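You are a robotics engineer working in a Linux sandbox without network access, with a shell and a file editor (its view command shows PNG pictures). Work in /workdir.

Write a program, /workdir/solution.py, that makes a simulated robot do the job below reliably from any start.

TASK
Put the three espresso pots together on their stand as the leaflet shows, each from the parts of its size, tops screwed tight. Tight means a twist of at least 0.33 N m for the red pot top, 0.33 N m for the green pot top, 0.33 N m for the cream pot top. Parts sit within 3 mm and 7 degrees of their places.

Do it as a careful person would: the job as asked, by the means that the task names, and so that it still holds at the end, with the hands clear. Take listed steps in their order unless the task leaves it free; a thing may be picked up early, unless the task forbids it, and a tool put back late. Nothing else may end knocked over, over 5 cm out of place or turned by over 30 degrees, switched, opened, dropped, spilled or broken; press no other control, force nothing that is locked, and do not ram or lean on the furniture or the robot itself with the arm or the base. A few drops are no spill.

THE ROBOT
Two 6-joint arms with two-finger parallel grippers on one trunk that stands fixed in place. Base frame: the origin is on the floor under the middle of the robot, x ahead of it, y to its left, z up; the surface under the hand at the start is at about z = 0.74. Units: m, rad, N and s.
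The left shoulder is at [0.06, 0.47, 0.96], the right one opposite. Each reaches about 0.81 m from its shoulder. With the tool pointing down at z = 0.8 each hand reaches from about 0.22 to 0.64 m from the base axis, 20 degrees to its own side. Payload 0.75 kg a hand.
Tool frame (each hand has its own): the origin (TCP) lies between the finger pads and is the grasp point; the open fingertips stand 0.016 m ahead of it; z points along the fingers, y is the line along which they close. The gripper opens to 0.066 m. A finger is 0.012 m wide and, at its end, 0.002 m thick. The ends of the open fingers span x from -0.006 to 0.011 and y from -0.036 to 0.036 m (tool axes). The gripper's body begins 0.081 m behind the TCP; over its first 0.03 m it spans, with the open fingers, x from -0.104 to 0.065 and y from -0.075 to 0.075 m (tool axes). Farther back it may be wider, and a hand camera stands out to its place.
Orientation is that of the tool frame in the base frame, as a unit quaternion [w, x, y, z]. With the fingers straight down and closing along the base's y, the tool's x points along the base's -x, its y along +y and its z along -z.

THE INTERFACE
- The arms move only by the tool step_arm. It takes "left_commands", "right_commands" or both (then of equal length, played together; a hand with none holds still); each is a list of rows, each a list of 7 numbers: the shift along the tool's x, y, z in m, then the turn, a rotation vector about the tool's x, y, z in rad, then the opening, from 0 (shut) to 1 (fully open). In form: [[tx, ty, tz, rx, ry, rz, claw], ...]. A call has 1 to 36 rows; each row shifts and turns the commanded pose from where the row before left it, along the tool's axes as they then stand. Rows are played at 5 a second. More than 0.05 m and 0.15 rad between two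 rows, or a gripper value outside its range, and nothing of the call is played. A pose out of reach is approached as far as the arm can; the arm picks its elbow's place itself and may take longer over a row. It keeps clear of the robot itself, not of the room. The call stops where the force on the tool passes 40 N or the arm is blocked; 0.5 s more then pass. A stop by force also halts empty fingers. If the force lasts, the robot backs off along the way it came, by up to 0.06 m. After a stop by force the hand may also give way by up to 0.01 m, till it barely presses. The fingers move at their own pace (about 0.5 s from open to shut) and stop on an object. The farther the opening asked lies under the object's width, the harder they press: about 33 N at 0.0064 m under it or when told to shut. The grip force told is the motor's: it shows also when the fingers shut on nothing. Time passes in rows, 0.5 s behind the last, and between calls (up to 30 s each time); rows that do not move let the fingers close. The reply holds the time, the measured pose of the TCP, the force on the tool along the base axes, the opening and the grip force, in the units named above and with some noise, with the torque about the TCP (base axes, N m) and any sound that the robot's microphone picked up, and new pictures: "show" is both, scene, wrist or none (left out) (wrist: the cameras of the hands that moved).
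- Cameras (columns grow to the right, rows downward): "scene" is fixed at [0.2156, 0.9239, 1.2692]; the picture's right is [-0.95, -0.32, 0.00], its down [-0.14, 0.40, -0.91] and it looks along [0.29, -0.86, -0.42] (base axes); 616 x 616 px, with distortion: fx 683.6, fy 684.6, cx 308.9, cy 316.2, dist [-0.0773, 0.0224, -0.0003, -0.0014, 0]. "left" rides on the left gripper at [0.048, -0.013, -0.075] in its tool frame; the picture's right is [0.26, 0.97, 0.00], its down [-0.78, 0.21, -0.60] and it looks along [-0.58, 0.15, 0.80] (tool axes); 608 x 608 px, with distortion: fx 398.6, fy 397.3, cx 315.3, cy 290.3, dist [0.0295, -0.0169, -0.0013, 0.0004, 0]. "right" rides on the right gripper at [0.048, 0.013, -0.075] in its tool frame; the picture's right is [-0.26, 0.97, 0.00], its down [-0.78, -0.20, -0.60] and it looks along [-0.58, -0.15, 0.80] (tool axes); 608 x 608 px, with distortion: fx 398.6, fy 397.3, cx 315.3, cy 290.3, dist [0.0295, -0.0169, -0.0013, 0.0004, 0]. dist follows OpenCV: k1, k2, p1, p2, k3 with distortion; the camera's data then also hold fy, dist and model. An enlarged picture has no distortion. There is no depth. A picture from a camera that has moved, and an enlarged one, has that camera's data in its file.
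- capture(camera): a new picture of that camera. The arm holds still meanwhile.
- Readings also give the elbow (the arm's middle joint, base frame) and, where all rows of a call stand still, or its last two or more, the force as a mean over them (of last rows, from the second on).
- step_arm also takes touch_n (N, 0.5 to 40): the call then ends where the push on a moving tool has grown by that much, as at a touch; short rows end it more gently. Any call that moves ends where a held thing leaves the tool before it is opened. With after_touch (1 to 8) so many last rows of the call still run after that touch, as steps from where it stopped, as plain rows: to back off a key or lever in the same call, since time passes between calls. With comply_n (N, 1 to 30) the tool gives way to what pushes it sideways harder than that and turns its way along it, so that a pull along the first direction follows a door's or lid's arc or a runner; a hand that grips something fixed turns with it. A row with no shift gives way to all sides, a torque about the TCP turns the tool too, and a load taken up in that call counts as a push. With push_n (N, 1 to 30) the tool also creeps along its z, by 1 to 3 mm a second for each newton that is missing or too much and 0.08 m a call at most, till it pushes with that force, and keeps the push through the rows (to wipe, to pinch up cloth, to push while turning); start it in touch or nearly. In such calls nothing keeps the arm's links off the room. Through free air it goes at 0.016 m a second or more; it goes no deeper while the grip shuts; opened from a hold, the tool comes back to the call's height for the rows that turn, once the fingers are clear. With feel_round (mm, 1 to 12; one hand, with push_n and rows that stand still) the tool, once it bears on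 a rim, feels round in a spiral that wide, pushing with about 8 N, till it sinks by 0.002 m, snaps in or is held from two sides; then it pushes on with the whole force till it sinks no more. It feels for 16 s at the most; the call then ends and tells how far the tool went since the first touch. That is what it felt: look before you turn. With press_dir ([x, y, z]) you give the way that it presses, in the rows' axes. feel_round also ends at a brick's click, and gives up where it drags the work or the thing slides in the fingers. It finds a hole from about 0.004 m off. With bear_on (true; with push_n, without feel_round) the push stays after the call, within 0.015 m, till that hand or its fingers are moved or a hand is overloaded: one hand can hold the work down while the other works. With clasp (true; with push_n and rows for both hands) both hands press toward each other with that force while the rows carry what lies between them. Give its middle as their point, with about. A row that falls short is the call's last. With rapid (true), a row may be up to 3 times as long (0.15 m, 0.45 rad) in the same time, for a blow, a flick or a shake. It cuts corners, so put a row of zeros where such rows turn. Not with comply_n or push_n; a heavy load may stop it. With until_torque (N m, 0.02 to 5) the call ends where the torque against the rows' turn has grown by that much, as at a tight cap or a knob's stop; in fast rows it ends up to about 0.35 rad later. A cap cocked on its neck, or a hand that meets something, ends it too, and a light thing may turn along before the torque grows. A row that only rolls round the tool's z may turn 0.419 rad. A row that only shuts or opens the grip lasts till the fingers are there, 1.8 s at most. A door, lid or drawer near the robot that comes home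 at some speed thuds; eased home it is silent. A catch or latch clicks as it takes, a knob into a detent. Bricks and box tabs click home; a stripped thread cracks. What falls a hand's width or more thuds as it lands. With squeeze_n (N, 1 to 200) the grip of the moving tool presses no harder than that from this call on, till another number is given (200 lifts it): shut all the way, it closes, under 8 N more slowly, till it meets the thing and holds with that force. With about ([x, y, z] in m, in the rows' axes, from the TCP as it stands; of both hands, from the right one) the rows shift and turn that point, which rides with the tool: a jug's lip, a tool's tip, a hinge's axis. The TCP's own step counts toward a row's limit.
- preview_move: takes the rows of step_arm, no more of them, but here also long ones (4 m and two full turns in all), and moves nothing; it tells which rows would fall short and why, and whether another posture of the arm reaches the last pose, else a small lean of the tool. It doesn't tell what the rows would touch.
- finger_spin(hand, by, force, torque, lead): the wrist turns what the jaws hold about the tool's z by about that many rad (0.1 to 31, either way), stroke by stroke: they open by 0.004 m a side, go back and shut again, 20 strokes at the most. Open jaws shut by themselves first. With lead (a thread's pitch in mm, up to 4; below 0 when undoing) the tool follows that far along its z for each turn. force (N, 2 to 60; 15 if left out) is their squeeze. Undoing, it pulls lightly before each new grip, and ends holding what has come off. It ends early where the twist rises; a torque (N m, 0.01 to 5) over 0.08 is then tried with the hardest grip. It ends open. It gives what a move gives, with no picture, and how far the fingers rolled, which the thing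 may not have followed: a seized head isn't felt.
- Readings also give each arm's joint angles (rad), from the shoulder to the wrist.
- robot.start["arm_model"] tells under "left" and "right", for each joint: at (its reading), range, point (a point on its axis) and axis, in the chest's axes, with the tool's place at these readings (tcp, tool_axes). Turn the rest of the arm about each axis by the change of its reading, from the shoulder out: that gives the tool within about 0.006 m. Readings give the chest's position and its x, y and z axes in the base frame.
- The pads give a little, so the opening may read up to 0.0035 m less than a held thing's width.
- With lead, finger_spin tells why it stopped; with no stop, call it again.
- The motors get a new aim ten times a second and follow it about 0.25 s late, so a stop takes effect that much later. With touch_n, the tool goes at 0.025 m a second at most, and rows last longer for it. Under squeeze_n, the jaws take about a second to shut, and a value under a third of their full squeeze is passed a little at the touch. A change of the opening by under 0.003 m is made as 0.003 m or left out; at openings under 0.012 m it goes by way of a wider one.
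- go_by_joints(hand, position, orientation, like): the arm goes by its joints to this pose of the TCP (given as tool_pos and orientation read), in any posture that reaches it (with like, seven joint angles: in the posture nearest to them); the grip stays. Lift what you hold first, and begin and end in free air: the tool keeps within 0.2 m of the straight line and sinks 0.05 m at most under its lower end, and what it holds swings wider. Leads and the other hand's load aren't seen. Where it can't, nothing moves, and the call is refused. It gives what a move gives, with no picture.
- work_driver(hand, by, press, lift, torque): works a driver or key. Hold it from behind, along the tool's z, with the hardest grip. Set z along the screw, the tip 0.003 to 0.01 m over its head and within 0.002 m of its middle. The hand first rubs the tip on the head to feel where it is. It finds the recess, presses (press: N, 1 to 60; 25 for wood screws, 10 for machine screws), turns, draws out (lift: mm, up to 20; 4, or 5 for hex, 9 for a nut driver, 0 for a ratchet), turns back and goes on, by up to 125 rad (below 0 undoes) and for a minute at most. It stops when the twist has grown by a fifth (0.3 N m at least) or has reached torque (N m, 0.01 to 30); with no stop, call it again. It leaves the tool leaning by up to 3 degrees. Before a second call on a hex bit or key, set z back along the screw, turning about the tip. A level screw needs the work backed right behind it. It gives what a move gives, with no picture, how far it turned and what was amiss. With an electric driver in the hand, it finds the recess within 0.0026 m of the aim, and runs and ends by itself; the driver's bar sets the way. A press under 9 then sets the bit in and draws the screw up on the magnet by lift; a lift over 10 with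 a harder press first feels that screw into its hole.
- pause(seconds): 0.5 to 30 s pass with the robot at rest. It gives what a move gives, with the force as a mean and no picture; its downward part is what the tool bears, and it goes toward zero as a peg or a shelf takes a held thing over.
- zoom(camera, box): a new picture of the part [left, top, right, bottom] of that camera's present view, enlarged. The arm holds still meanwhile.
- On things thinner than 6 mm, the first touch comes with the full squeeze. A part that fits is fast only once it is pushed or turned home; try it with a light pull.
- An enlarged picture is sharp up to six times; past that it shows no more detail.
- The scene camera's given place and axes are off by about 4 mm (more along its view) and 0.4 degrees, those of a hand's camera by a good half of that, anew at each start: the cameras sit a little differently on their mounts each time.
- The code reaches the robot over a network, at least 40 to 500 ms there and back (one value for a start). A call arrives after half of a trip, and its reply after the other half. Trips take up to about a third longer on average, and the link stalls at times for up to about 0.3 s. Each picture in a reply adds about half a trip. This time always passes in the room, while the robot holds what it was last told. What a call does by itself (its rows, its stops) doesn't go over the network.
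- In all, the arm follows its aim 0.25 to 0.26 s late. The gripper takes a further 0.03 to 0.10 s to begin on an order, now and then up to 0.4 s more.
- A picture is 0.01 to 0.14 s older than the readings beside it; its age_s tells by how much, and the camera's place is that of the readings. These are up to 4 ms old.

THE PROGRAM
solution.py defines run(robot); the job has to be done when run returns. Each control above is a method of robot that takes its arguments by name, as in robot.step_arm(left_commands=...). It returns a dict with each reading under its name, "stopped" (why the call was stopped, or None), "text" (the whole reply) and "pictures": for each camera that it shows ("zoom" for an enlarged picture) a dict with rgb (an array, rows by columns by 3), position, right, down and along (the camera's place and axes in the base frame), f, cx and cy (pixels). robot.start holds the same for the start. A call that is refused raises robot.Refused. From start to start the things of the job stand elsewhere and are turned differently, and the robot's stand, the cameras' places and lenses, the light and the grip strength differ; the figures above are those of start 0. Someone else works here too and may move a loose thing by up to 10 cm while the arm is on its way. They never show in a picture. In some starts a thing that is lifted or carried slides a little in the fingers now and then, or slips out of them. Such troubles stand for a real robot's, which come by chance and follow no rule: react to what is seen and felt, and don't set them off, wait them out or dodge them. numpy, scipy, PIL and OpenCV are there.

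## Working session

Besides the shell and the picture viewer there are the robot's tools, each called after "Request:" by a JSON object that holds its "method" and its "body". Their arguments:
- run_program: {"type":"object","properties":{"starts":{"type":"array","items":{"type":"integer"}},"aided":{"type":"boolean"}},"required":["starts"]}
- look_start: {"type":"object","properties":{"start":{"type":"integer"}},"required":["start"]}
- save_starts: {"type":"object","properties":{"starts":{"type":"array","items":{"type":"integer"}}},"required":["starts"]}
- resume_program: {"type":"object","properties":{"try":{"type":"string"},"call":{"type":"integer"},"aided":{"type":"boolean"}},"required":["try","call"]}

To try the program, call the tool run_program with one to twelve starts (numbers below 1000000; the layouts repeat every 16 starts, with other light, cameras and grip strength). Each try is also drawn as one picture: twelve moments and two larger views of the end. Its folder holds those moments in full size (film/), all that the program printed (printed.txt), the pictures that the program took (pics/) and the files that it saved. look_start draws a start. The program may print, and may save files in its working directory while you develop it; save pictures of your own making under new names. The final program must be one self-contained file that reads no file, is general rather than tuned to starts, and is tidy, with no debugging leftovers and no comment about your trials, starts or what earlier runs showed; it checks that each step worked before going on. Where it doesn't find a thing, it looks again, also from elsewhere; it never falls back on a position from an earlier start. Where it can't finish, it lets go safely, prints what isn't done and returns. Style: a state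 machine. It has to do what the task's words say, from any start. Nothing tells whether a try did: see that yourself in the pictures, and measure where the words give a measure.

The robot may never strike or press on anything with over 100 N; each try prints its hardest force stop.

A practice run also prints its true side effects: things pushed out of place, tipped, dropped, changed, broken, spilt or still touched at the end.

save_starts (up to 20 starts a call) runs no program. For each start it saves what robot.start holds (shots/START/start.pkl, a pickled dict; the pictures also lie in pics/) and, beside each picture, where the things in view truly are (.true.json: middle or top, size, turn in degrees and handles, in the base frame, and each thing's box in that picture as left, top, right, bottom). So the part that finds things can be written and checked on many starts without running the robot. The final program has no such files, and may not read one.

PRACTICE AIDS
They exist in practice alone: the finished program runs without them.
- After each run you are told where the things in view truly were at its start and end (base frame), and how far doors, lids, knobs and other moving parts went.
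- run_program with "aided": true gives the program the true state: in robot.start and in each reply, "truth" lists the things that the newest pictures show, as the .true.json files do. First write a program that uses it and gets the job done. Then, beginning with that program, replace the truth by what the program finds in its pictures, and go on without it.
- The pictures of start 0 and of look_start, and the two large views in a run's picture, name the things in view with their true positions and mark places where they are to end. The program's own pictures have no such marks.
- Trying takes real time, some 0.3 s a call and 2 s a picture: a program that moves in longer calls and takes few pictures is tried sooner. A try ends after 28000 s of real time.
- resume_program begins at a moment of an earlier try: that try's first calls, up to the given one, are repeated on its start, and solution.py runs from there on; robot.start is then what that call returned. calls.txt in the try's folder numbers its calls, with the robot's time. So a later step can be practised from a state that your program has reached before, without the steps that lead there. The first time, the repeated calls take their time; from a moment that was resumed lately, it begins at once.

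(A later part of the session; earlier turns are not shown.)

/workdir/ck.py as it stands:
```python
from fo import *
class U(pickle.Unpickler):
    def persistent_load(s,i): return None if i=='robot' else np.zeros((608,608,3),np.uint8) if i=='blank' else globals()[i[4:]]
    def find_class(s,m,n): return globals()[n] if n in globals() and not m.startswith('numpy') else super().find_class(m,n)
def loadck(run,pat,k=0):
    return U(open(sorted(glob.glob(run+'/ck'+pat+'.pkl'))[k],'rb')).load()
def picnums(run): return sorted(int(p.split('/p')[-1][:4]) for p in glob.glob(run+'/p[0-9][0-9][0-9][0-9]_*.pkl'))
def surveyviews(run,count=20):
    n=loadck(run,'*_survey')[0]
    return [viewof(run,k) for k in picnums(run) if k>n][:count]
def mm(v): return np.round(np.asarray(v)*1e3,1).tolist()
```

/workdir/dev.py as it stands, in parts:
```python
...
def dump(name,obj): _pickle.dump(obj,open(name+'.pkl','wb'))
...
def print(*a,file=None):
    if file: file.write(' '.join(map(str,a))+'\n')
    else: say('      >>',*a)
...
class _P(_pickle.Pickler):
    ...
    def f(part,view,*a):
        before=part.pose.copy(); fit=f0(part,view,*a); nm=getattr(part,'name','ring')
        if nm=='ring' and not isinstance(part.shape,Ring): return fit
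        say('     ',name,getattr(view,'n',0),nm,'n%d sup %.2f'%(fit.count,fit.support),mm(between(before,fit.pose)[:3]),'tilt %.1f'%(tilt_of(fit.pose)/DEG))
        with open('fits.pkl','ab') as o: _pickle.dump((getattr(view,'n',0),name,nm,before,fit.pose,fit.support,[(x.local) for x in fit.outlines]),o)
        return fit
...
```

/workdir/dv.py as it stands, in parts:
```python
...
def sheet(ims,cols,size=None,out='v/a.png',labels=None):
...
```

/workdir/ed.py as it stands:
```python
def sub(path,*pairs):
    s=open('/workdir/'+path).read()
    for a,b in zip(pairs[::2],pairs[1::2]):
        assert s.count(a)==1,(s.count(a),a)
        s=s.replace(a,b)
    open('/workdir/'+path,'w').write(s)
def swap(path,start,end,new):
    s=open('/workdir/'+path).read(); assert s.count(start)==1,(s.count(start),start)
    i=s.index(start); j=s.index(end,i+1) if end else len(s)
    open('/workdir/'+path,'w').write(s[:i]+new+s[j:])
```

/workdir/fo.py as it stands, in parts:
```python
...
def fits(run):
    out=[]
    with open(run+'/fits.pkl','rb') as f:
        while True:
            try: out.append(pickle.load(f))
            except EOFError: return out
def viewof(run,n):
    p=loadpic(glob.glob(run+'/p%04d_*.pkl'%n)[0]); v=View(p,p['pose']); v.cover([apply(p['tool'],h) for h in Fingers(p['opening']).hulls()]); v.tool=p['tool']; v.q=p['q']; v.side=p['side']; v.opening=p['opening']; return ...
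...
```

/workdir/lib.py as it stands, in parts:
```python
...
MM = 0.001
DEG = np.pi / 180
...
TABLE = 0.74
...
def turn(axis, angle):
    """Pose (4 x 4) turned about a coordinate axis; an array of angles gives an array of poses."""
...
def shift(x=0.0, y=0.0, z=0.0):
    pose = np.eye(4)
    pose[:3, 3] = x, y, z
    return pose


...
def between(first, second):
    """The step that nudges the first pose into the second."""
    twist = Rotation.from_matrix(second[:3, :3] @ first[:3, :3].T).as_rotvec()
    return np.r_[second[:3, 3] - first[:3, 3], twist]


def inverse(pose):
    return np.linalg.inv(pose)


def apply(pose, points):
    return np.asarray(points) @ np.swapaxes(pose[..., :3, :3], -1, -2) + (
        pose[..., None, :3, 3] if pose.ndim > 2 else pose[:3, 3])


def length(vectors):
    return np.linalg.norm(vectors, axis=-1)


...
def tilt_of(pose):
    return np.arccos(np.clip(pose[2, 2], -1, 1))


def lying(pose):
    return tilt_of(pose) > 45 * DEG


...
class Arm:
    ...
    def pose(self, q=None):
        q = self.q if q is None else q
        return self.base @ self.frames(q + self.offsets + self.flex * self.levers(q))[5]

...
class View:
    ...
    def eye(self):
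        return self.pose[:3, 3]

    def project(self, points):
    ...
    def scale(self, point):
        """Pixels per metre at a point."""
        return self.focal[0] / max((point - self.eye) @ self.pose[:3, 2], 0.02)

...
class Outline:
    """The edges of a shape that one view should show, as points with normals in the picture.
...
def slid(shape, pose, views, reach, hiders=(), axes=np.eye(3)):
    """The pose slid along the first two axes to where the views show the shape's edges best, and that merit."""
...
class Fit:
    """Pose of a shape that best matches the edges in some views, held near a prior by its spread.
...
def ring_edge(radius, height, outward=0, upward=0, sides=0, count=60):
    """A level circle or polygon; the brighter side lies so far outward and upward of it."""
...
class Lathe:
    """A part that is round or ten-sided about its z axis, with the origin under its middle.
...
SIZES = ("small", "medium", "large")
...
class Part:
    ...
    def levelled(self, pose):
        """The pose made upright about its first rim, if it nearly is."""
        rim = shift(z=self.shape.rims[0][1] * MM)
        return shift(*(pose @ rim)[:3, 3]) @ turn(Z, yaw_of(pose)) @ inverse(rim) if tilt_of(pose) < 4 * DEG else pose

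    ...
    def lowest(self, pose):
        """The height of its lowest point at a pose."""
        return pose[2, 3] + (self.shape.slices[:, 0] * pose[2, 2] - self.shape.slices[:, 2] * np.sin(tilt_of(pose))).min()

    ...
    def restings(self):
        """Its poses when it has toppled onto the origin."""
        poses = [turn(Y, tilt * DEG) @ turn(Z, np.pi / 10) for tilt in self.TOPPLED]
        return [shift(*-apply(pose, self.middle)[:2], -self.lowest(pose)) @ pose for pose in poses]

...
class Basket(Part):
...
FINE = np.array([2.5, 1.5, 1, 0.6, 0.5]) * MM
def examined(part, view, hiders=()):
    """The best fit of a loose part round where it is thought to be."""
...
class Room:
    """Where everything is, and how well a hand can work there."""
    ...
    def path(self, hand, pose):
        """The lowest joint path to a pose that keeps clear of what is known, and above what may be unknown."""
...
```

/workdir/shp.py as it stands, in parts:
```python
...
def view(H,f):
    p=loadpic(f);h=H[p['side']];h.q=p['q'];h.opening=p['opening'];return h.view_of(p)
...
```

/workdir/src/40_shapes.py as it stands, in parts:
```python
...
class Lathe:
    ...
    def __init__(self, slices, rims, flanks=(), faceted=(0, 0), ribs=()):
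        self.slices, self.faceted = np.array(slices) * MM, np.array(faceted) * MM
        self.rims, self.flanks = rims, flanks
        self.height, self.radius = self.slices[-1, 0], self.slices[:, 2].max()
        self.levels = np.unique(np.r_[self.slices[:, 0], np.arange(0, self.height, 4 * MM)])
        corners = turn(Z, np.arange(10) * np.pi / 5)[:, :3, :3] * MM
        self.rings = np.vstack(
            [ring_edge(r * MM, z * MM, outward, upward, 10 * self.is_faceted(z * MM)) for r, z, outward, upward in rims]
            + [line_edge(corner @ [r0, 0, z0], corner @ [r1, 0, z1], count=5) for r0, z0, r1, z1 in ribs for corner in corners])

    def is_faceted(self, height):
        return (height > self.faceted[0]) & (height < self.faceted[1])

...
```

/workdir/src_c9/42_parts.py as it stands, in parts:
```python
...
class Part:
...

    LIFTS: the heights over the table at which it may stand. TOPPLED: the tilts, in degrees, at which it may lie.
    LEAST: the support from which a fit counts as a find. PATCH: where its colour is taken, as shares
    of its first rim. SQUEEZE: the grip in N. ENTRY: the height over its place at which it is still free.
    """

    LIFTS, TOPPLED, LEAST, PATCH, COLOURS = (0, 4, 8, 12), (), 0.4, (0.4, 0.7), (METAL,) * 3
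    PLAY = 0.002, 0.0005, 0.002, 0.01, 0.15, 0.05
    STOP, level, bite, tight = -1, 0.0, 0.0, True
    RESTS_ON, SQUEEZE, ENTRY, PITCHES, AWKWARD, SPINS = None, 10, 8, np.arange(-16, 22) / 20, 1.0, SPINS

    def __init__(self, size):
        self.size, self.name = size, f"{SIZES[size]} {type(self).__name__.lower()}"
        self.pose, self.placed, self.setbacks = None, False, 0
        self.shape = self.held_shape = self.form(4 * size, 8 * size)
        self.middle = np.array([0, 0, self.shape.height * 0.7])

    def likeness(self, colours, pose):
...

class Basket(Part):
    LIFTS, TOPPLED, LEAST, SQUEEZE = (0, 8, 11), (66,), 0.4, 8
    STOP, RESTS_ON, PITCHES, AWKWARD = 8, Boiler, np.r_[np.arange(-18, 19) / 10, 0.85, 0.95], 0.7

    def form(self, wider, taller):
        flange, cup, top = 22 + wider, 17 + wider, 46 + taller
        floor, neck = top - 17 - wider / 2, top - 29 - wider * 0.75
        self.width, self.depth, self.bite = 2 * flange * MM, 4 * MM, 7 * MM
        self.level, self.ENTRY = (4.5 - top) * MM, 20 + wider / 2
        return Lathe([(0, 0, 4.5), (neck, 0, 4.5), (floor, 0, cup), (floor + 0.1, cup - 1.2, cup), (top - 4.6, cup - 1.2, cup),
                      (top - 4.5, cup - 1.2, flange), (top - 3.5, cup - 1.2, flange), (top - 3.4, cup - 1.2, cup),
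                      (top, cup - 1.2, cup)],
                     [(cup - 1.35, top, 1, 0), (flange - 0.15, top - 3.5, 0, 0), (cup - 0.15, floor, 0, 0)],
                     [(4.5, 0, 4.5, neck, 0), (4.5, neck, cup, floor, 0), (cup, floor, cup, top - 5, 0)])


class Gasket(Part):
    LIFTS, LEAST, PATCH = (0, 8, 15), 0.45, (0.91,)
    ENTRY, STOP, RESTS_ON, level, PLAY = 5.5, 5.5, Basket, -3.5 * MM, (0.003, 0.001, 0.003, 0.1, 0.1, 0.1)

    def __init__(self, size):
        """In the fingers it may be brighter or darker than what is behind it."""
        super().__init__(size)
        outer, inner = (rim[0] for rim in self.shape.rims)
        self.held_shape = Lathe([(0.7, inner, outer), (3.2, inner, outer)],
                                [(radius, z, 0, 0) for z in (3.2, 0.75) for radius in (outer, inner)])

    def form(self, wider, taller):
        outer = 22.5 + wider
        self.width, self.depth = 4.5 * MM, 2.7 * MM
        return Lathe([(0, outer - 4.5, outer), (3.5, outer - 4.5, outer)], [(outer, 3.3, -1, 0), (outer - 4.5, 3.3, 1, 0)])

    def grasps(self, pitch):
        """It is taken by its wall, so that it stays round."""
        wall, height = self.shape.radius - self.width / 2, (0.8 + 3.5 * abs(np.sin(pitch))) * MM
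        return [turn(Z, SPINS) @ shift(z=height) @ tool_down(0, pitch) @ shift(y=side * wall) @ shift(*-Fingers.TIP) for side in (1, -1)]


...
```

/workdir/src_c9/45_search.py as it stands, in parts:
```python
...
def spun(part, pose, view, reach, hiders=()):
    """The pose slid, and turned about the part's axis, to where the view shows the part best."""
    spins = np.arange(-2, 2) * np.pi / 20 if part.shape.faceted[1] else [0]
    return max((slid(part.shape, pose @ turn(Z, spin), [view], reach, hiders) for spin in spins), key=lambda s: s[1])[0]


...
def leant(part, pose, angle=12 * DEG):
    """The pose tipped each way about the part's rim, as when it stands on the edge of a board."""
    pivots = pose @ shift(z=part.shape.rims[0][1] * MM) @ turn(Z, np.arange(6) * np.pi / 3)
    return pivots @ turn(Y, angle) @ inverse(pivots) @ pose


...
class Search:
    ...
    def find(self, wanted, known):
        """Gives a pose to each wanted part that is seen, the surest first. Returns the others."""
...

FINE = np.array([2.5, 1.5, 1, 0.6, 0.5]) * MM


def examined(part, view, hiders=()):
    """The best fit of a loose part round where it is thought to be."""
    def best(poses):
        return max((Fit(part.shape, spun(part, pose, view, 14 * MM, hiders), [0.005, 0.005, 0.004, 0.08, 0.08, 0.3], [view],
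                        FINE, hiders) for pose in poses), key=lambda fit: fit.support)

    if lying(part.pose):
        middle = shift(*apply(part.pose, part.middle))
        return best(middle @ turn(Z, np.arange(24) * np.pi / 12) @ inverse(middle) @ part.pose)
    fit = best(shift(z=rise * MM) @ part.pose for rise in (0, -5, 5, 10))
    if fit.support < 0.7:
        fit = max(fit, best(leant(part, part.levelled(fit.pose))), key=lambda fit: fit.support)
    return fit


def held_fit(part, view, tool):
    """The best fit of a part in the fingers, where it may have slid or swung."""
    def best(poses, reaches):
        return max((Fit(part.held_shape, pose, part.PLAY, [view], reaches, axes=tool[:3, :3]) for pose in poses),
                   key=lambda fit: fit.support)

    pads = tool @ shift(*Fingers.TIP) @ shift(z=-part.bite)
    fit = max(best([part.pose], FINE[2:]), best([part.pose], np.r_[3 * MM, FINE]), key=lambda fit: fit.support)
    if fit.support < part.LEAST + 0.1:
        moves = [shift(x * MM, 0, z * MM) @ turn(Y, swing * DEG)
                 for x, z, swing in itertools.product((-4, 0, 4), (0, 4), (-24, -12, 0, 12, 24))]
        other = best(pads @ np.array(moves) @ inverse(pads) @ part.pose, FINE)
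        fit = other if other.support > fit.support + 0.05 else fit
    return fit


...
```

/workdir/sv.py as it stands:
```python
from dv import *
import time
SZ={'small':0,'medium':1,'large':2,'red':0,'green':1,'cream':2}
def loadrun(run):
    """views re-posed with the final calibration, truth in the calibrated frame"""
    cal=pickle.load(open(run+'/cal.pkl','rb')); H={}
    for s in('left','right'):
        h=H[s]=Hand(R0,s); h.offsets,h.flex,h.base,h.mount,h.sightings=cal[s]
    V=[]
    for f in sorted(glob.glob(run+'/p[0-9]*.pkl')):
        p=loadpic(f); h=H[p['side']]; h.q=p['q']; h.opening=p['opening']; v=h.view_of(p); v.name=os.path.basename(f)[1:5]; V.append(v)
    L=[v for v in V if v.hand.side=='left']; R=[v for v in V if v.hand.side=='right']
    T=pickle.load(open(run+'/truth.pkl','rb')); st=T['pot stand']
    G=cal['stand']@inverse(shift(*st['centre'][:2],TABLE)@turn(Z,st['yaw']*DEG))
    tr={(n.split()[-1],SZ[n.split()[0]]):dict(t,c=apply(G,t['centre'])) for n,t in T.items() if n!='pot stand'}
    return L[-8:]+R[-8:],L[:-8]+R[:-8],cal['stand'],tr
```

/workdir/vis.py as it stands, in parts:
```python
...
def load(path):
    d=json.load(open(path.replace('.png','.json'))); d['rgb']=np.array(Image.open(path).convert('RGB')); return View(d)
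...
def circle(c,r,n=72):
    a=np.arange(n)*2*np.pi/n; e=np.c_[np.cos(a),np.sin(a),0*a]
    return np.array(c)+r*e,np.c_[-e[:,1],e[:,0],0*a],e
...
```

```bash
cd /workdir; cat > t_bas.py <<'E'
from ck import *
R=Room(); P={p.name:p for p in R.parts.values()}
ims=[];lab=[]
for run,n in (('043_start40',291),('043_start37',195),('043_start0',169),('043_start37',247),('043_start0',211),('043_start36',345)):
    run='runs/'+run; v=viewof(run,n); f=[f for f in fits(run) if f[0]==n][0]; p=P[f[2]]; p.pose=f[4]
    fit=examined(p,v); print(run,n,p.name,'%.2f -> %.2f'%(f[5],fit.support),fit.count,mm(between(f[4],fit.pose)[:3]),'tilt %.1f low %.1f'%(tilt_of(fit.pose)/DEG,p.lowest(fit.pose)*1e3))
    c=v.project(apply(fit.pose,[0,0,p.shape.height*.55])); h=int(v.scale(fit.pose[:3,3])*(p.shape.radius+16*MM)); k=250/h
    im=cv2.warpAffine(v.rgb,np.array([[k,0,250-k*c[0]],[0,k,250-k*c[1]]]),(500,500),flags=cv2.INTER_CUBIC)
    o=Outline(p.shape,fit.pose,v)
    for u in (o.pixels-c)*k+250: cv2.circle(im,(int(u[0]*16),int(u[1]*16)),16,(255,0,0),-1,cv2.LINE_AA,4)
    ims.append(im); lab.append(p.name)
sheet(ims,3,labels=lab)
E
python3 t_bas.py
```

```text
runs/043_start40 291 small basket 0.27 -> 0.30 160 [0.3, 0.2, -0.4] tilt 62.6 low 744.1
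runs/043_start37 195 small basket 0.52 -> 0.55 190 [0.1, 0.0, -0.1] tilt 63.0 low 742.6
runs/043_start0 169 small basket 0.57 -> 0.57 175 [0.0, -0.0, -0.0] tilt 0.1 low 741.9
runs/043_start37 247 medium basket 0.29 -> 0.28 191 [-2.4, 0.7, 3.4] tilt 68.7 low 744.1
runs/043_start0 211 medium basket 0.55 -> 0.55 175 [0.3, -0.0, -0.1] tilt 0.9 low 741.4
runs/043_start36 345 large basket 0.41 -> 0.49 147 [0.7, -0.2, -1.3] tilt 63.0 low 736.3
```

View /workdir/v/a.png

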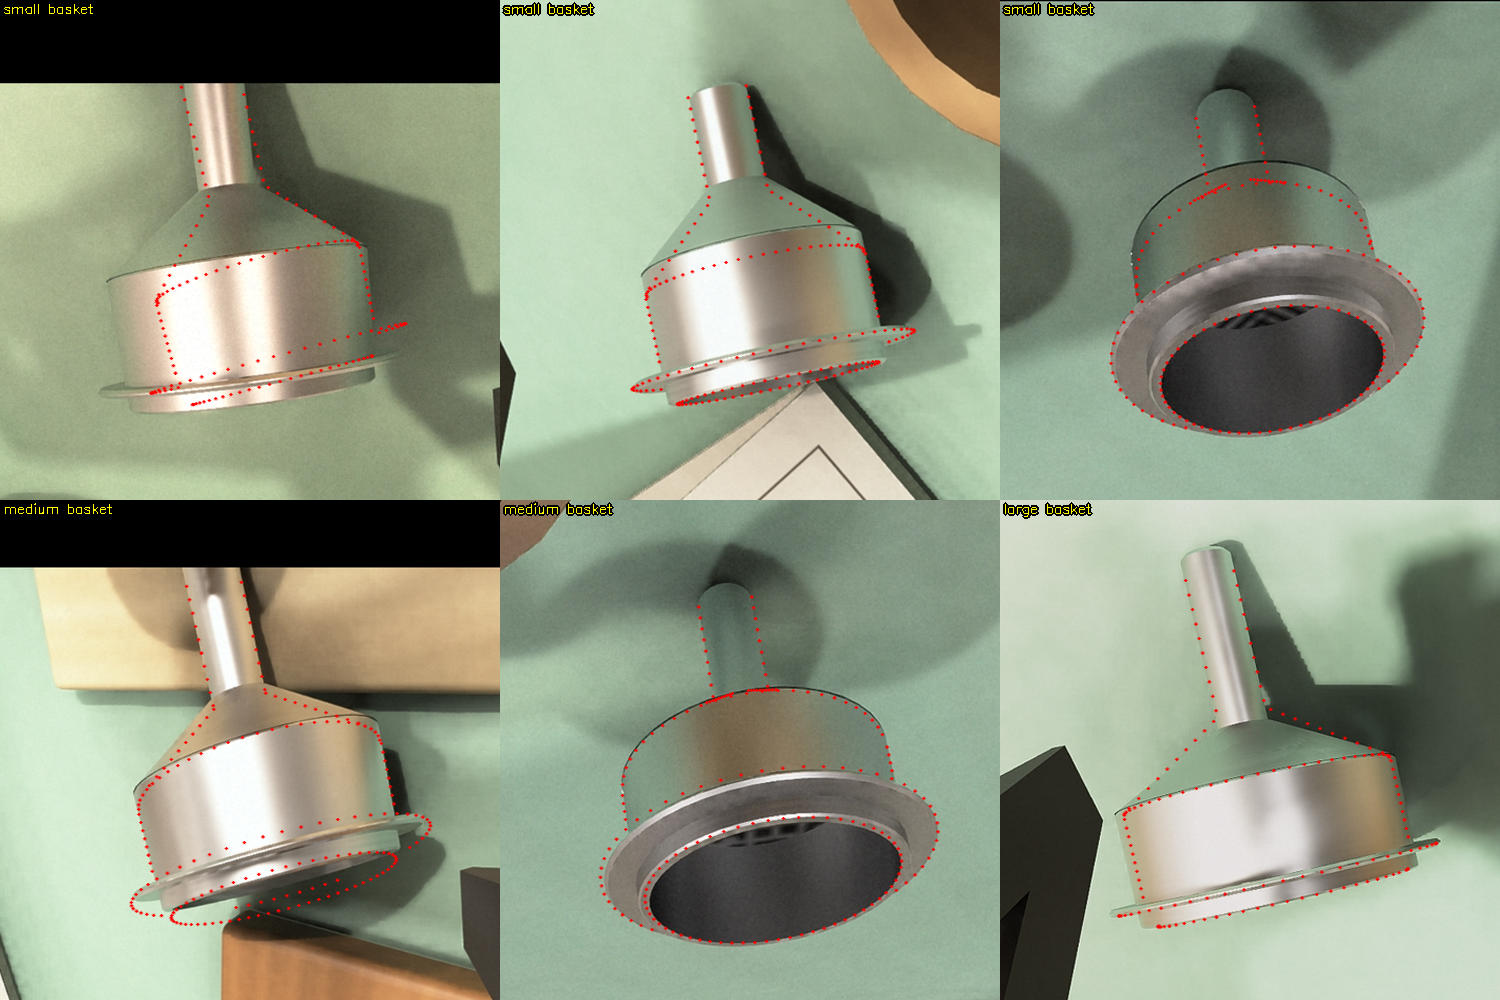

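```bash
cd /workdir; cat > t_bas2.py <<'E'
from ck import *
def form(size,a=21,b=31,fl=3.5,ft=1.0,stem=4.5,dc=0,df=0):
    wider,taller=4*size,8*size
    flange, cup, top = 22 + wider+df, 17 + wider+dc, 46 + taller
    floor, neck = top-a, top-b
    return Lathe([(0, 0, stem), (neck, 0, stem), (floor, 0, cup), (floor + 0.1, cup - 1.2, cup), (top - fl-ft-.1, cup - 1.2, cup),
                      (top - fl-ft, cup - 1.2, flange), (top - fl, cup - 1.2, flange), (top - fl+.1, cup - 1.2, cup),
                      (top, cup - 1.2, cup)],
                     [(cup - 1.35, top, 1, 0), (flange - 0.15, top - fl, 0, 0), (cup - 0.15, floor, 0, 0),(stem,0,0,0)],
                     [(stem, 0, stem, neck, 0), (stem, neck, cup, floor, 0), (cup, floor, cup, top - 5, 0)])
V=[]
for run,n,size in (('043_start40',291,1),('043_start37',195,0),('043_start0',169,0),('043_start37',247,1),('043_start0',211,1),('043_start36',345,2),('043_start40',370,1),('043_start36',321,2),('043_start0',246,2),('043_start37',172,0),('043_start37',223,1)):
    run='runs/'+run; v=viewof(run,n); f=[f for f in fits(run) if f[0]==n][0]; p=Basket(size); p.shape=form(size); p.pose=f[4]
    fit=examined(p,v); V.append((v,p,fit.pose)); print(run,n,size,'%.2f -> %.2f'%(f[5],fit.support),'tilt %.1f low %.1f'%(tilt_of(fit.pose)/DEG,p.lowest(fit.pose)*1e3))
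base=dict(a=21,b=31,fl=3.5,stem=4.5,dc=0,df=0)
for it in range(2):
  for k,st in (('a',.5),('b',.7),('fl',.3),('stem',.15),('dc',.15),('df',.15)):
    S=[]
    for d in (-2,-1,0,1,2):
        S.append([Fit(form(p.size,**dict(base,**{k:base[k]+d*st})),pose,[.005,.005,.004,.08,.08,.3],[v],FINE[1:]).support for v,p,pose in V])
    S=np.array(S); print(k,base[k],st,S.mean(1),[ (S[:,[i for i,x in enumerate(V) if x[1].size==s]].mean(1).argmax()-2) for s in range(3)]); base[k]+=(S.mean(1).argmax()-2)*st
print(base)
ims=[]
for v,p,pose in V[:6]:
    p.shape=form(p.size,**base); fit=Fit(p.shape,pose,[.005,.005,.004,.08,.08,.3],[v],FINE)
    c=v.project(apply(fit.pose,[0,0,p.shape.height*.55])); h=int(v.scale(fit.pose[:3,3])*(p.shape.radius+16*MM)); k=200/h
    im=cv2.warpAffine(v.rgb,np.array([[k,0,200-k*c[0]],[0,k,200-k*c[1]]]),(400,400),flags=cv2.INTER_CUBIC)
    for u in (Outline(p.shape,fit.pose,v).pixels-c)*k+200: cv2.circle(im,(int(u[0]*16),int(u[1]*16)),14,(255,0,0),-1,cv2.LINE_AA,4)
    ims.append(im)
sheet(ims,3)
E
python3 t_bas2.py
```

```text
runs/043_start40 291 1 0.27 -> 0.29 tilt 63.8 low 743.6
runs/043_start37 195 0 0.52 -> 0.52 tilt 63.2 low 739.3
runs/043_start0 169 0 0.57 -> 0.69 tilt 0.6 low 741.4
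runs/043_start37 247 1 0.29 -> 0.24 tilt 66.7 low 738.4
runs/043_start0 211 1 0.55 -> 0.65 tilt 0.4 low 740.5
runs/043_start36 345 2 0.41 -> 0.51 tilt 64.6 low 739.1
runs/043_start40 370 1 0.31 -> 0.39 tilt 62.8 low 741.9
runs/043_start36 321 2 0.34 -> 0.48 tilt 64.4 low 739.5
runs/043_start0 246 2 0.58 -> 0.63 tilt 0.6 low 741.4
runs/043_start37 172 0 0.55 -> 0.72 tilt 0.4 low 740.7
runs/043_start37 223 1 0.28 -> 0.29 tilt 67.9 low 744.9
a 21 0.5 [0.467 0.497 0.49  0.471 0.466] [np.int64(-1), np.int64(0), np.int64(-2)]
b 31 0.7 [0.503 0.5   0.497 0.502 0.503] [np.int64(2), np.int64(-2), np.int64(1)]
fl 3.5 0.3 [0.503 0.508 0.503 0.507 0.496] [np.int64(0), np.int64(0), np.int64(1)]
stem 4.5 0.15 [0.463 0.481 0.508 0.499 0.465] [np.int64(0), np.int64(1), np.int64(0)]
dc 0 0.15 [0.497 0.507 0.508 0.521 0.537] [np.int64(2), np.int64(-1), np.int64(2)]
df 0 0.15 [0.533 0.544 0.537 0.527 0.522] [np.int64(0), np.int64(-1), np.int64(-2)]
a 20.5 0.5 [0.468 0.497 0.544 0.521 0.488] [np.int64(0), np.int64(0), np.int64(0)]
b 32.4 0.7 [0.535 0.535 0.544 0.536 0.535] [np.int64(0), np.int64(2), np.int64(0)]
fl 3.2 0.3 [0.482 0.523 0.544 0.486 0.492] [np.int64(0), np.int64(0), np.int64(0)]
stem 4.5 0.15 [0.494 0.518 0.544 0.542 0.499] [np.int64(0), np.int64(0), np.int64(0)]
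dc 0.3 0.15 [0.51  0.529 0.544 0.538 0.512] [np.int64(0), np.int64(0), np.int64(1)]
df -0.15 0.15 [0.513 0.533 0.544 0.537 0.527] [np.int64(1), np.int64(0), np.int64(-1)]
{'a': np.float64(20.5), 'b': np.float64(32.4), 'fl': np.float64(3.2), 'stem': np.float64(4.5), 'dc': np.float64(0.3), 'df': np.float64(-0.15)}
```

View /workdir/v/a.png

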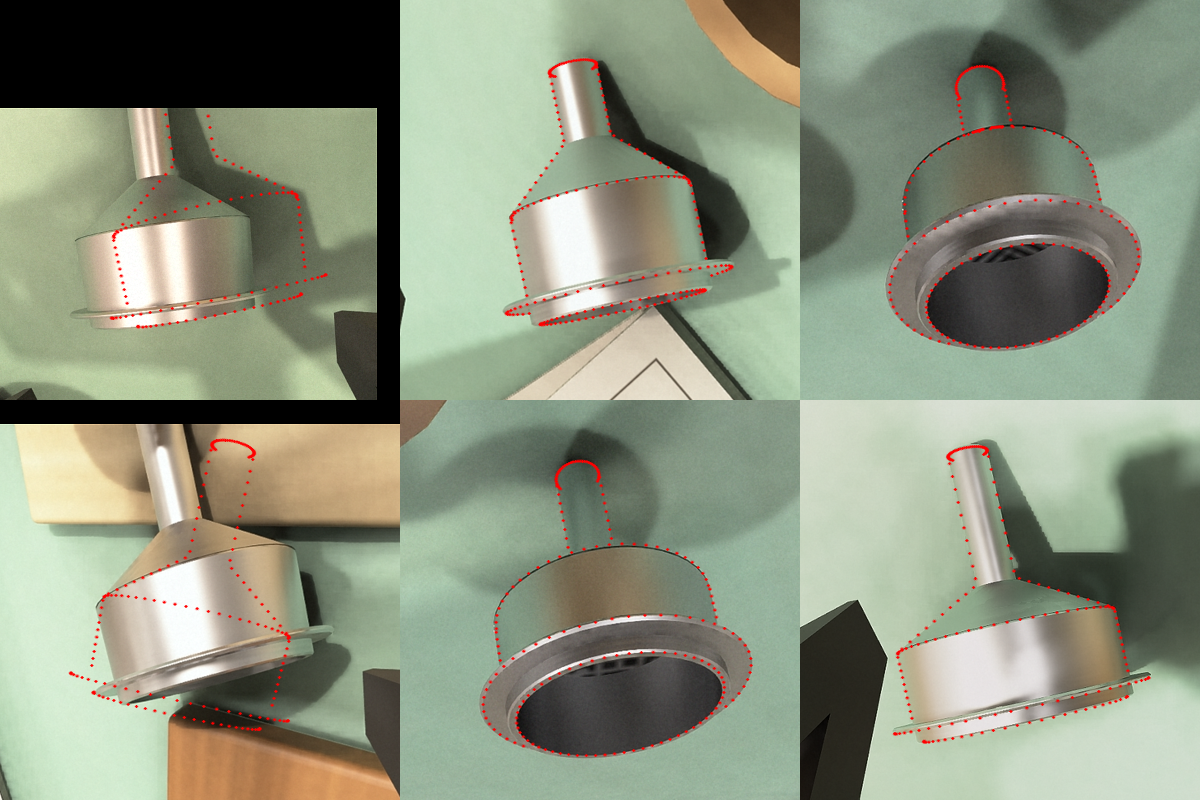

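```bash
cd /workdir; python3 - <<'E'
from ed import *
swap('src/42_parts.py','class Basket(Part):','class Gasket(Part):','''class Basket(Part):
    LIFTS, TOPPLED, LEAST, SQUEEZE = (0, 8, 11), (64, 76), 0.4, 10
    ENTRY, STOP, RESTS_ON, PITCHES, AWKWARD = 19, 19, Boiler, np.r_[np.arange(-18, 19) / 10, 0.85, 0.95], 0.7
    ASKEW = (2, 5), (10, 19)

    def form(self, wider, taller):
        flange, cup, top = 21.9 + wider, 17.3 + wider, 46 + taller
        floor, neck = top - 20.5, top - 32
        self.width, self.depth, self.bite = 2 * flange * MM, 4 * MM, 7 * MM
        self.level, self.nose = (4.5 - top) * MM, floor * MM
        return Lathe([(0, 0, 4.5), (neck, 0, 4.5), (floor, 0, cup), (floor + 0.1, cup - 1.2, cup), (top - 4.3, cup - 1.2, cup),
                      (top - 4.2, cup - 1.2, flange), (top - 3.2, cup - 1.2, flange), (top - 3.1, cup - 1.2, cup),
                      (top, cup - 1.2, cup)],
                     [(cup - 1.4, top, 1, 0), (flange - 0.15, top - 3.2, 0, 0), (cup - 0.15, floor, 0, 0), (4.5, 0, 0, 0)],
                     [(4.5, 0, 4.5, neck, 0), (4.5, neck, cup, floor, 0), (cup, floor, cup, top - 5, 0)])


''')
sub('src/42_parts.py',"    STOP, level, bite, tight = -1, 0.0, 0.0, True\n","    STOP, ASKEW, level, bite, nose, tight = -1, ((2, 5),), 0.0, 0.0, 0.0, True\n")
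sub('src/40_shapes.py',"[ring_edge(r * MM, z * MM, outward, upward, 10 * self.is_faceted(z * MM)) for r, z, outward, upward in rims]",
"[ring_edge(r * MM, z * MM, outward, upward, 10 * self.is_faceted(z * MM), 60 if r > 6 else 16)\n             for r, z, outward, upward in rims]")
E
./build.sh dev.py; cat > t_ly2.py <<'E'
from ck import *
import time
C=[]
for run in sorted(glob.glob('runs/043_*')+glob.glob('runs/04[12]_*')):
    if not os.path.exists(run+'/fits.pkl'): continue
    F=[f for f in fits(run) if f[1]=='examined' and 'basket' in f[2] and lying(f[3])]
    if not F: continue
    T={}; want={f[0] for f in F}; cur={}
    for l in open(run+'/log.jsonl'):
        d=json.loads(l)
        for t in d.get('truth') or []:
            if 'basket' in t['name']: cur[t['name']]=t
        if d['n'] in want: T[d['n']]=dict(cur)
    for f in F:
        c=apply(f[3],[0,0,.03]); nm,t=min(T[f[0]].items(),key=lambda kv:length(np.array(kv[1]['centre'])-c))
        C.append((run,f[0],f[2],f[3],f[5],nm,t,length(np.array(t['centre'])-c)))
pickle.dump(C,open('ly.pkl','wb'))
for c in C: print(c[0][5:],c[1],c[2],'%.2f'%c[4],c[5].split()[0],c[6]['centre'],c[6]['tilt'],'%.0f'%(c[7]*1e3))
E
python3 t_ly2.py
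```

```text
041_start0 321 medium basket 0.33 small [0.395, 0.009, 0.783] 0 704
041_start0 329 medium basket 0.27 small [0.395, 0.009, 0.783] 0 705
041_start0 538 large basket 0.18 small [0.395, 0.009, 0.783] 0 69
043_start36 321 large basket 0.34 large [0.539, -0.556, 0.758] 63 6
043_start36 329 large basket 0.33 large [0.539, -0.556, 0.758] 63 6
043_start36 337 large basket 0.33 large [0.539, -0.556, 0.758] 63 6
043_start36 345 large basket 0.41 large [0.539, -0.556, 0.758] 63 6
043_start37 187 small basket 0.32 small [0.652, -0.25, 0.754] 63 9
043_start37 195 small basket 0.52 small [0.652, -0.25, 0.754] 63 9
043_start37 223 medium basket 0.28 medium [0.557, -0.128, 0.759] 75 7
043_start37 231 medium basket 0.23 medium [0.557, -0.128, 0.759] 75 14
043_start37 239 medium basket 0.26 medium [0.557, -0.128, 0.759] 75 7
043_start37 247 medium basket 0.29 medium [0.557, -0.128, 0.759] 75 7
043_start37 255 medium basket 0.27 medium [0.557, -0.128, 0.759] 75 7
043_start37 263 medium basket 0.29 medium [0.557, -0.128, 0.759] 75 8
043_start37 271 medium basket 0.25 medium [0.557, -0.128, 0.759] 75 12
043_start37 279 medium basket 0.28 medium [0.557, -0.128, 0.759] 75 6
043_start37 287 medium basket 0.27 medium [0.557, -0.128, 0.759] 75 8
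043_start39 366 medium basket 0.19 small [0.754, -0.205, 0.763] 0 86
043_start39 453 large basket 0.33 large [0.395, 0.07, 0.758] 63 6
043_start39 461 large basket 0.42 large [0.395, 0.07, 0.758] 63 6
043_start40 235 small basket 0.26 medium [0.642, -0.33, 0.756] 64 9
043_start40 243 small basket 0.25 medium [0.642, -0.33, 0.756] 64 11
043_start40 251 small basket 0.29 medium [0.642, -0.33, 0.756] 64 11
043_start40 259 small basket 0.29 medium [0.642, -0.33, 0.756] 64 11
043_start40 267 small basket 0.28 medium [0.642, -0.33, 0.756] 64 11
043_start40 275 small basket 0.27 medium [0.642, -0.33, 0.756] 64 11
043_start40 283 small basket 0.28 medium [0.642, -0.33, 0.756] 64 10
043_start40 291 small basket 0.27 medium [0.642, -0.33, 0.756] 64 11
043_start40 299 small basket 0.30 medium [0.642, -0.33, 0.756] 64 11
043_start40 370 medium basket 0.31 medium [0.642, -0.33, 0.756] 64 13
043_start41 408 medium basket 0.19 large [0.759, -0.474, 0.771] 0 427
043_start41 416 medium basket 0.34 large [0.759, -0.474, 0.771] 0 377
043_start42 383 large basket 0.18 small [0.453, -0.004, 0.783] 0 45
```

```bash
cd /workdir; cat > t_ly3.py <<'E'
from ck import *
import time
C=[c for c in pickle.load(open('ly.pkl','rb')) if c[7]<0.015]
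C=[c for c in C if c[1] not in (329,337,255,263,287,243,259,275,283)]
ims=[];lab=[]
for run,n,nm,before,sup,true,t,_ in C:
    v=viewof(run,n); p=Basket(SIZES.index(true.split()[0])); old=Basket(SIZES.index(nm.split()[0]))
    p.pose=before@shift(*(old.middle-p.middle)); t0=time.time()
    fit=examined(p,v); print(run[9:],n,p.name,'%.2f -> %.2f'%(sup,fit.support),fit.count,mm(apply(fit.pose,[0,0,p.shape.height*.6])-t['centre']),'tilt %.1f/%d low %.1f'%(tilt_of(fit.pose)/DEG,t['tilt'],p.lowest(fit.pose)*1e3),'%.1fs'%(time.time()-t0))
    c=v.project(np.array(t['centre'])); h=int(v.scale(fit.pose[:3,3])*(p.shape.radius+20*MM)); k=150/h
    im=cv2.warpAffine(v.rgb,np.array([[k,0,150-k*c[0]],[0,k,150-k*c[1]]]),(300,300),flags=cv2.INTER_CUBIC)
    for u in (Outline(p.shape,fit.pose,v).pixels-c)*k+150: cv2.circle(im,(int(u[0]*16),int(u[1]*16)),14,(255,0,0),-1,cv2.LINE_AA,4)
    ims.append(im); lab.append('%d %.2f'%(n,fit.support))
sheet(ims,5,labels=lab)
E
python3 - <<'E'
from ed import *
swap('src/45_search.py','def examined(part, view, hiders=()):','def held_fit(','''def examined(part, view, hiders=()):
    """The best fit of a loose part round where it is thought to be."""
    def best(poses, reach=14 * MM):
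        return surest(Fit(part.shape, spun(part, pose, view, reach, hiders), [0.005, 0.005, 0.004, 0.08, 0.08, 0.3], [view],
                          FINE, hiders) for pose in poses)

    if lying(part.pose):
        middle = apply(part.pose, part.middle)
        poses = []
        for resting in part.restings():
            place = view.eye + (middle - view.eye) * (TABLE + apply(resting, part.middle)[Z] - view.eye[Z]) / (middle - view.eye)[Z]
            poses += list(shift(*place[:2], TABLE + MM) @ turn(Z, np.arange(36) * np.pi / 18) @ resting)
        finds = sorted((slid(part.shape, pose, [view], 24 * MM, hiders) for pose in poses), key=lambda find: -find[1])
        fit = best((pose for pose, _ in finds[:12]), 4 * MM)
        for _ in range(2):
            middle, closer = shift(*apply(fit.pose, part.middle)), 0.03 * (view.eye - apply(fit.pose, part.middle))
            moves = [turn(axis, angle) for axis in (X, Y, Z) for angle in (-0.09, 0.09)] + [shift(*closer), shift(*-closer)]
            fit = surest([fit, best(middle @ np.array(moves) @ inverse(middle) @ fit.pose, 4 * MM)])
        return fit
    fit = best(shift(z=rise * MM) @ part.pose for rise in (0, -5, 5, 10))
    return fit if fit.support > 0.7 else surest([fit, best(leant(part, part.levelled(fit.pose)))])


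''')
sub('src/45_search.py',"FINE = np.array([2.5, 1.5, 1, 0.6, 0.5]) * MM\n\n","FINE = np.array([2.5, 1.5, 1, 0.6, 0.5]) * MM\n\n\ndef surest(fits):\n    return max(fits, key=lambda fit: fit.support)\n\n")
E
./build.sh dev.py; python3 t_ly3.py
```

```text
start36 321 large basket 0.34 -> 0.66 157 [11.9, -1.3, 3.6] tilt 63.3/63 low 740.9 1.6s
start36 345 large basket 0.41 -> 0.66 157 [11.6, -1.3, 3.5] tilt 63.3/63 low 740.7 1.9s
start37 187 small basket 0.32 -> 0.63 176 [-5.1, 1.3, 3.3] tilt 62.3/63 low 740.5 1.2s
start37 195 small basket 0.52 -> 0.38 146 [-6.2, 1.1, 4.2] tilt 84.7/63 low 737.7 1.8s
start37 223 medium basket 0.28 -> 0.29 136 [-27.0, 2.7, 3.5] tilt 80.6/75 low 739.7 1.9s
start37 231 medium basket 0.23 -> 0.64 200 [-7.8, 1.4, 1.1] tilt 75.4/75 low 739.4 1.5s
start37 239 medium basket 0.26 -> 0.69 155 [-7.8, 0.9, 0.8] tilt 75.4/75 low 739.1 1.8s
start37 247 medium basket 0.29 -> 0.29 134 [-26.9, 2.8, 0.2] tilt 80.1/75 low 736.6 1.8s
start37 271 medium basket 0.25 -> 0.58 201 [-7.6, 1.5, 1.3] tilt 74.6/75 low 740.0 1.9s
start37 279 medium basket 0.28 -> 0.70 156 [-7.9, 0.9, 1.1] tilt 75.5/75 low 739.4 1.6s
start39 453 large basket 0.33 -> 0.66 156 [2.2, -0.2, 2.2] tilt 63.2/63 low 739.4 1.6s
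start39 461 large basket 0.42 -> 0.65 198 [2.2, -0.7, 2.2] tilt 63.2/63 low 739.4 1.5s
start40 235 medium basket 0.26 -> 0.38 136 [-1.0, 12.2, -1.5] tilt 69.1/64 low 735.0 1.4s
start40 251 medium basket 0.29 -> 0.64 159 [2.4, 4.7, 2.8] tilt 64.3/64 low 740.1 2.0s
start40 267 medium basket 0.28 -> 0.33 116 [-5.3, -9.6, 6.2] tilt 79.6/64 low 739.9 1.5s
start40 291 medium basket 0.27 -> 0.35 135 [-0.7, 12.2, -2.4] tilt 68.9/64 low 734.1 1.6s
start40 299 medium basket 0.30 -> 0.64 159 [2.2, 4.6, 3.3] tilt 63.8/64 low 740.7 2.1s
start40 370 medium basket 0.31 -> 0.38 131 [-1.3, 13.0, 0.9] tilt 68.0/64 low 737.6 1.5s
```

View /workdir/v/a.png

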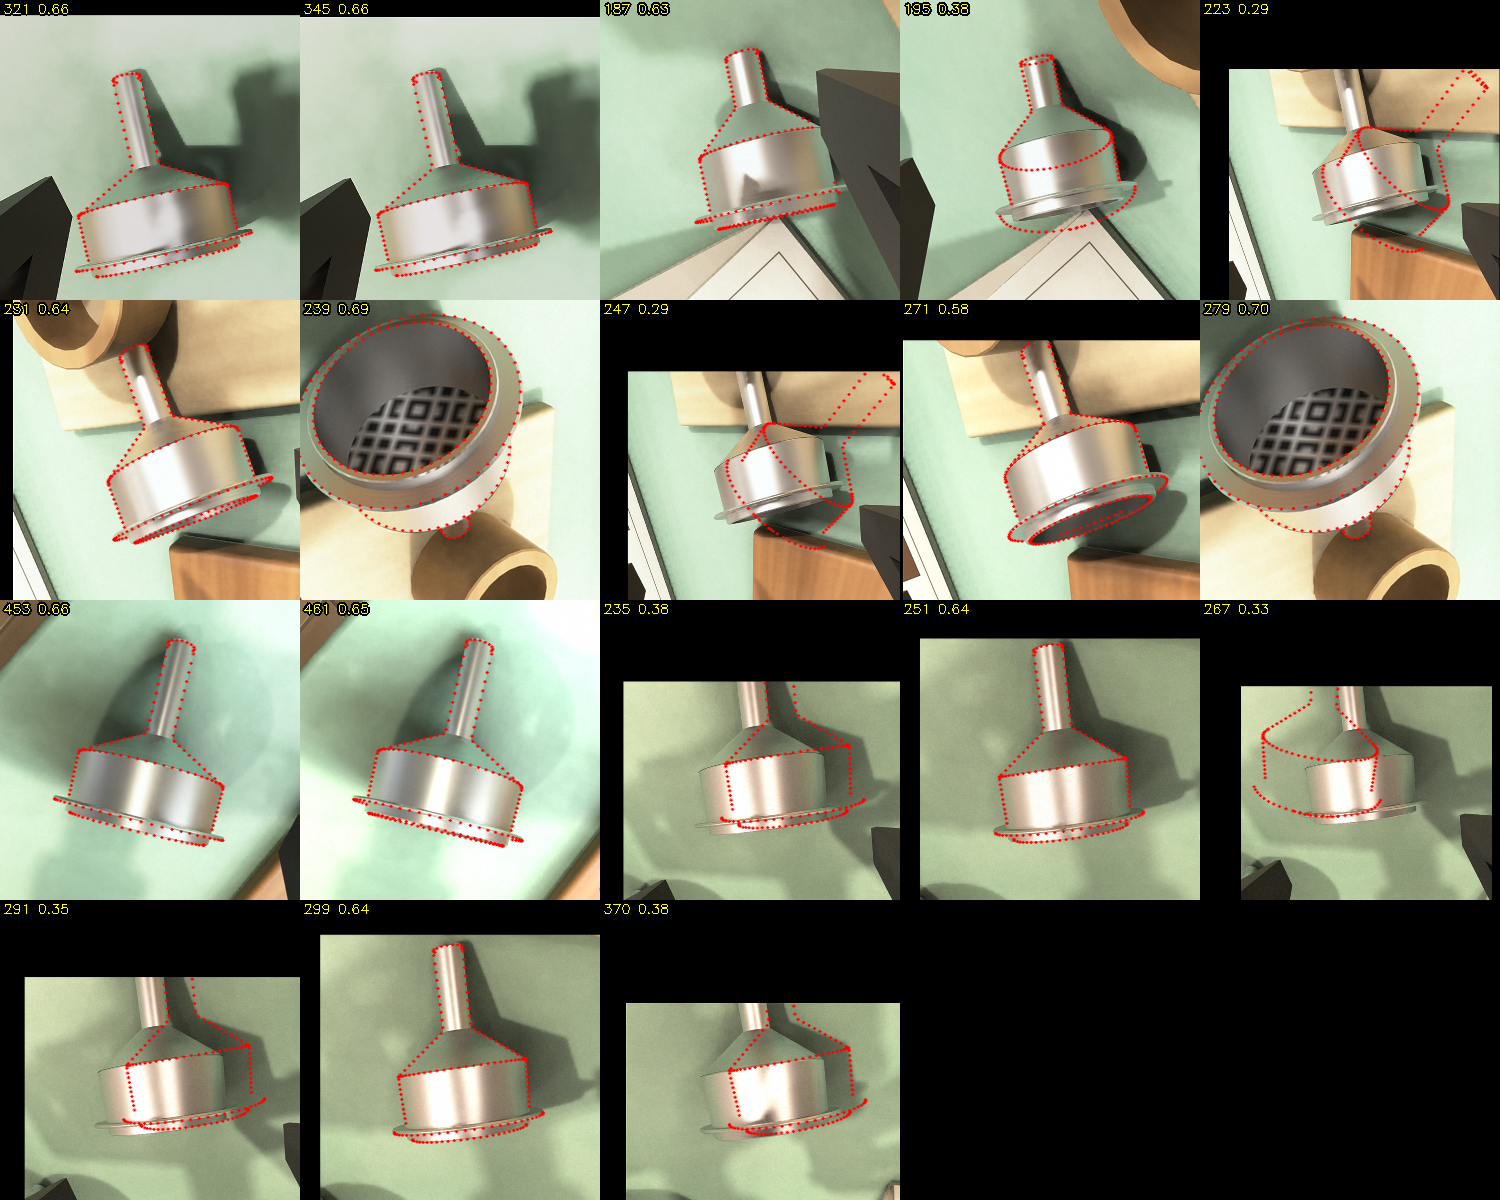

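```bash
cd /workdir; python3 - <<'E'
from ed import *
sub('src/45_search.py','''        finds = sorted((slid(part.shape, pose, [view], 24 * MM, hiders) for pose in poses), key=lambda find: -find[1])
        fit = best((pose for pose, _ in finds[:12]), 4 * MM)
''','''        finds = [sorted((slid(part.shape, pose, [view], reach, hiders) for pose in poses), key=lambda find: -find[1])
                 for reach in (8 * MM, 14 * MM, 24 * MM)]
        fit = best((pose for some in finds for pose, _ in some[:12]), 4 * MM)
''')
E
./build.sh dev.py; python3 t_ly3.py
```

```text
start36 321 large basket 0.34 -> 0.65 156 [11.9, -1.3, 3.6] tilt 63.3/63 low 740.9 4.7s
start36 345 large basket 0.41 -> 0.66 157 [11.6, -1.3, 3.5] tilt 63.3/63 low 740.7 4.2s
start37 187 small basket 0.32 -> 0.63 176 [-5.1, 1.3, 3.3] tilt 62.3/63 low 740.5 3.6s
start37 195 small basket 0.52 -> 0.73 203 [-4.9, 1.0, 2.7] tilt 63.0/63 low 740.2 4.3s
start37 223 medium basket 0.28 -> 0.62 190 [-8.1, 1.8, 2.8] tilt 75.4/75 low 741.2 4.2s
start37 231 medium basket 0.23 -> 0.65 200 [-7.8, 1.4, 1.1] tilt 75.4/75 low 739.4 4.8s
start37 239 medium basket 0.26 -> 0.69 155 [-7.8, 0.9, 0.8] tilt 75.4/75 low 739.1 4.4s
start37 247 medium basket 0.29 -> 0.61 185 [-8.2, 1.1, 1.6] tilt 75.4/75 low 739.9 4.2s
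start37 271 medium basket 0.25 -> 0.58 201 [-7.6, 1.5, 1.3] tilt 74.6/75 low 740.0 4.8s
start37 279 medium basket 0.28 -> 0.70 157 [-7.9, 0.9, 1.1] tilt 75.5/75 low 739.3 4.4s
start39 453 large basket 0.33 -> 0.66 156 [2.2, -0.2, 2.1] tilt 63.3/63 low 739.4 3.8s
start39 461 large basket 0.42 -> 0.65 199 [2.1, -0.7, 2.2] tilt 63.3/63 low 739.5 4.6s
start40 235 medium basket 0.26 -> 0.61 137 [1.5, 4.6, 3.7] tilt 63.9/64 low 741.1 4.4s
start40 251 medium basket 0.29 -> 0.64 159 [2.4, 4.7, 2.8] tilt 64.3/64 low 740.1 4.5s
start40 267 medium basket 0.28 -> 0.58 138 [1.5, 4.3, 3.3] tilt 64.0/64 low 740.6 4.0s
start40 291 medium basket 0.27 -> 0.58 138 [1.5, 4.3, 3.5] tilt 62.7/64 low 740.6 4.0s
start40 299 medium basket 0.30 -> 0.64 159 [2.2, 4.6, 3.3] tilt 63.8/64 low 740.7 4.4s
start40 370 medium basket 0.31 -> 0.37 132 [-0.0, 13.7, -0.8] tilt 66.6/64 low 736.1 4.2s
```

```bash
cd /workdir; cat t_s43.py; echo -----; cat t_find.py; echo ----; cat both.sh; ls runs | tr '\n' ' ' | tail -c 900
```

```text
from fo import *
import time,resource
exec(open('dev.py').read().split('def scenezoom')[0].split("class _P")[0].split("class Rec")[0])
run='runs/043_start43'
class U(pickle.Unpickler):
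    def persistent_load(s,i): return None if i=='robot' else np.zeros((608,608,3),np.uint8) if i=='blank' else globals()[i[4:]]
    def find_class(s,m,n): return globals()[n] if n in globals() and not m.startswith('numpy') else super().find_class(m,n)
n,truth,job=U(open(glob.glob(run+'/ck*_survey.pkl')[0],'rb')).load()
ns=sorted(int(p.split('/p')[1][:4]) for p in glob.glob(run+'/p0*.pkl')); ns=[k for k in ns if k>n]; print(ns)
views=[viewof(run,k) for k in ns]
job.room.leaflet=find_leaflet(views[:20],job.room.stand)
for vs in (views[:20],views):
    t=time.time(); job.search(vs,*job.CORNERS); print(len(vs),time.time()-t,resource.getrusage(0).ru_maxrss/1e3,[p.name for p in job.room.parts.values() if p.pose is None])
-----
from sv import *
runs=sorted(glob.glob('runs/038*')+glob.glob('runs/039*')+(glob.glob('runs/037*') if 0 else []),key=lambda r:int(r.split('start')[1]))
for i in map(int,sys.argv[1:]):
    run=runs[i]; V,C,stand,tr=loadrun(run); t0=time.time()
    leaf,sup=find_leaflet(C+V,stand); tl=time.time()-t0
    for v in V: v.cover([apply(leaf,Leaflet.CORNERS)])
    parts=[K(k) for K in STEPS+(Cup,) for k in range(3)]
    miss=Search(V,Area(np.array([.255,-.72]),np.array([.86,.66]))).find(parts,[])
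    t1=time.time(); bare=bare_spots(V); out=['bare %d %.1fs %s'%(len(bare),time.time()-t1,bare[0][:2,3])]
    for p in parts:
        key=(type(p).__name__.lower(),p.size)
        if p.pose is None: out.append('MISS '+p.name); continue
        s='%s%d %.2f'%(key[0][:3],p.size,p.merit)
        if key in tr:
            c=apply(p.pose,[0,0,p.shape.height/2]); e=c-tr[key]['c']; dt=tilt_of(p.pose)/DEG-tr[key]['tilt']
            if length(e[:2])>.008 or abs(dt)>6: out.append(s+' ERR %s t%d/%d'%(np.round(e*1e3).astype(int).tolist(),tilt_of(p.pose)/DEG,tr[key]['tilt'])); continue
        if p.merit<.12: out.append(s)
    print(i,'%.0fs %.0fs leaf %.2f'%(time.time()-t0,tl,sup),leaf[:2,3],'; '.join(out),flush=True)
    pickle.dump({(type(p).__name__,p.size):p.pose for p in parts}|dict(leaf=leaf,stand=stand,bare=bare),open(run+'/found.pkl','wb'))
----
#!/bin/bash
export OMP_NUM_THREADS=1 OPENBLAS_NUM_THREADS=1
python3 $1 0 1 2 3 4 5 6 7 > /tmp/a.txt 2>&1 &
python3 $1 8 9 10 11 12 13 14 15 > /tmp/b.txt 2>&1; wait; cat /tmp/a.txt /tmp/b.txt
0 004_start0 005_start1 005_start2 005_start3 006_start0 006_start1 007_start0 007_start2 007_start5 008_start13 009_start13 010_start0 011_start0 012_start0 013_start0 014_start0 015_start0 016_start0 017_start0 018_start0 019_start0 020_start0 021_start0 022_start0 023_start0 024_start0 025_start0 026_start0 027_start0 028_start0 029_start0 030_start0 031_start0 032_start0 033_start0 034_start0 035_start0 036_start0 037_start16 037_start17 037_start18 037_start19 037_start20 037_start21 037_start22 037_start23 038_start0 038_start1 038_start2 038_start3 038_start4 038_start5 038_start6 038_start7 039_start10 039_start11 039_start12 039_start13 039_start14 039_start15 039_start8 039_start9 040_start0 041_start0 042_start0 043_start0 043_start33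 043_start34 043_start35 043_start36 043_start37 043_start38 043_start39 043_start40 043_start41 043_start42 043_start43 044_start35 045_start35 
```

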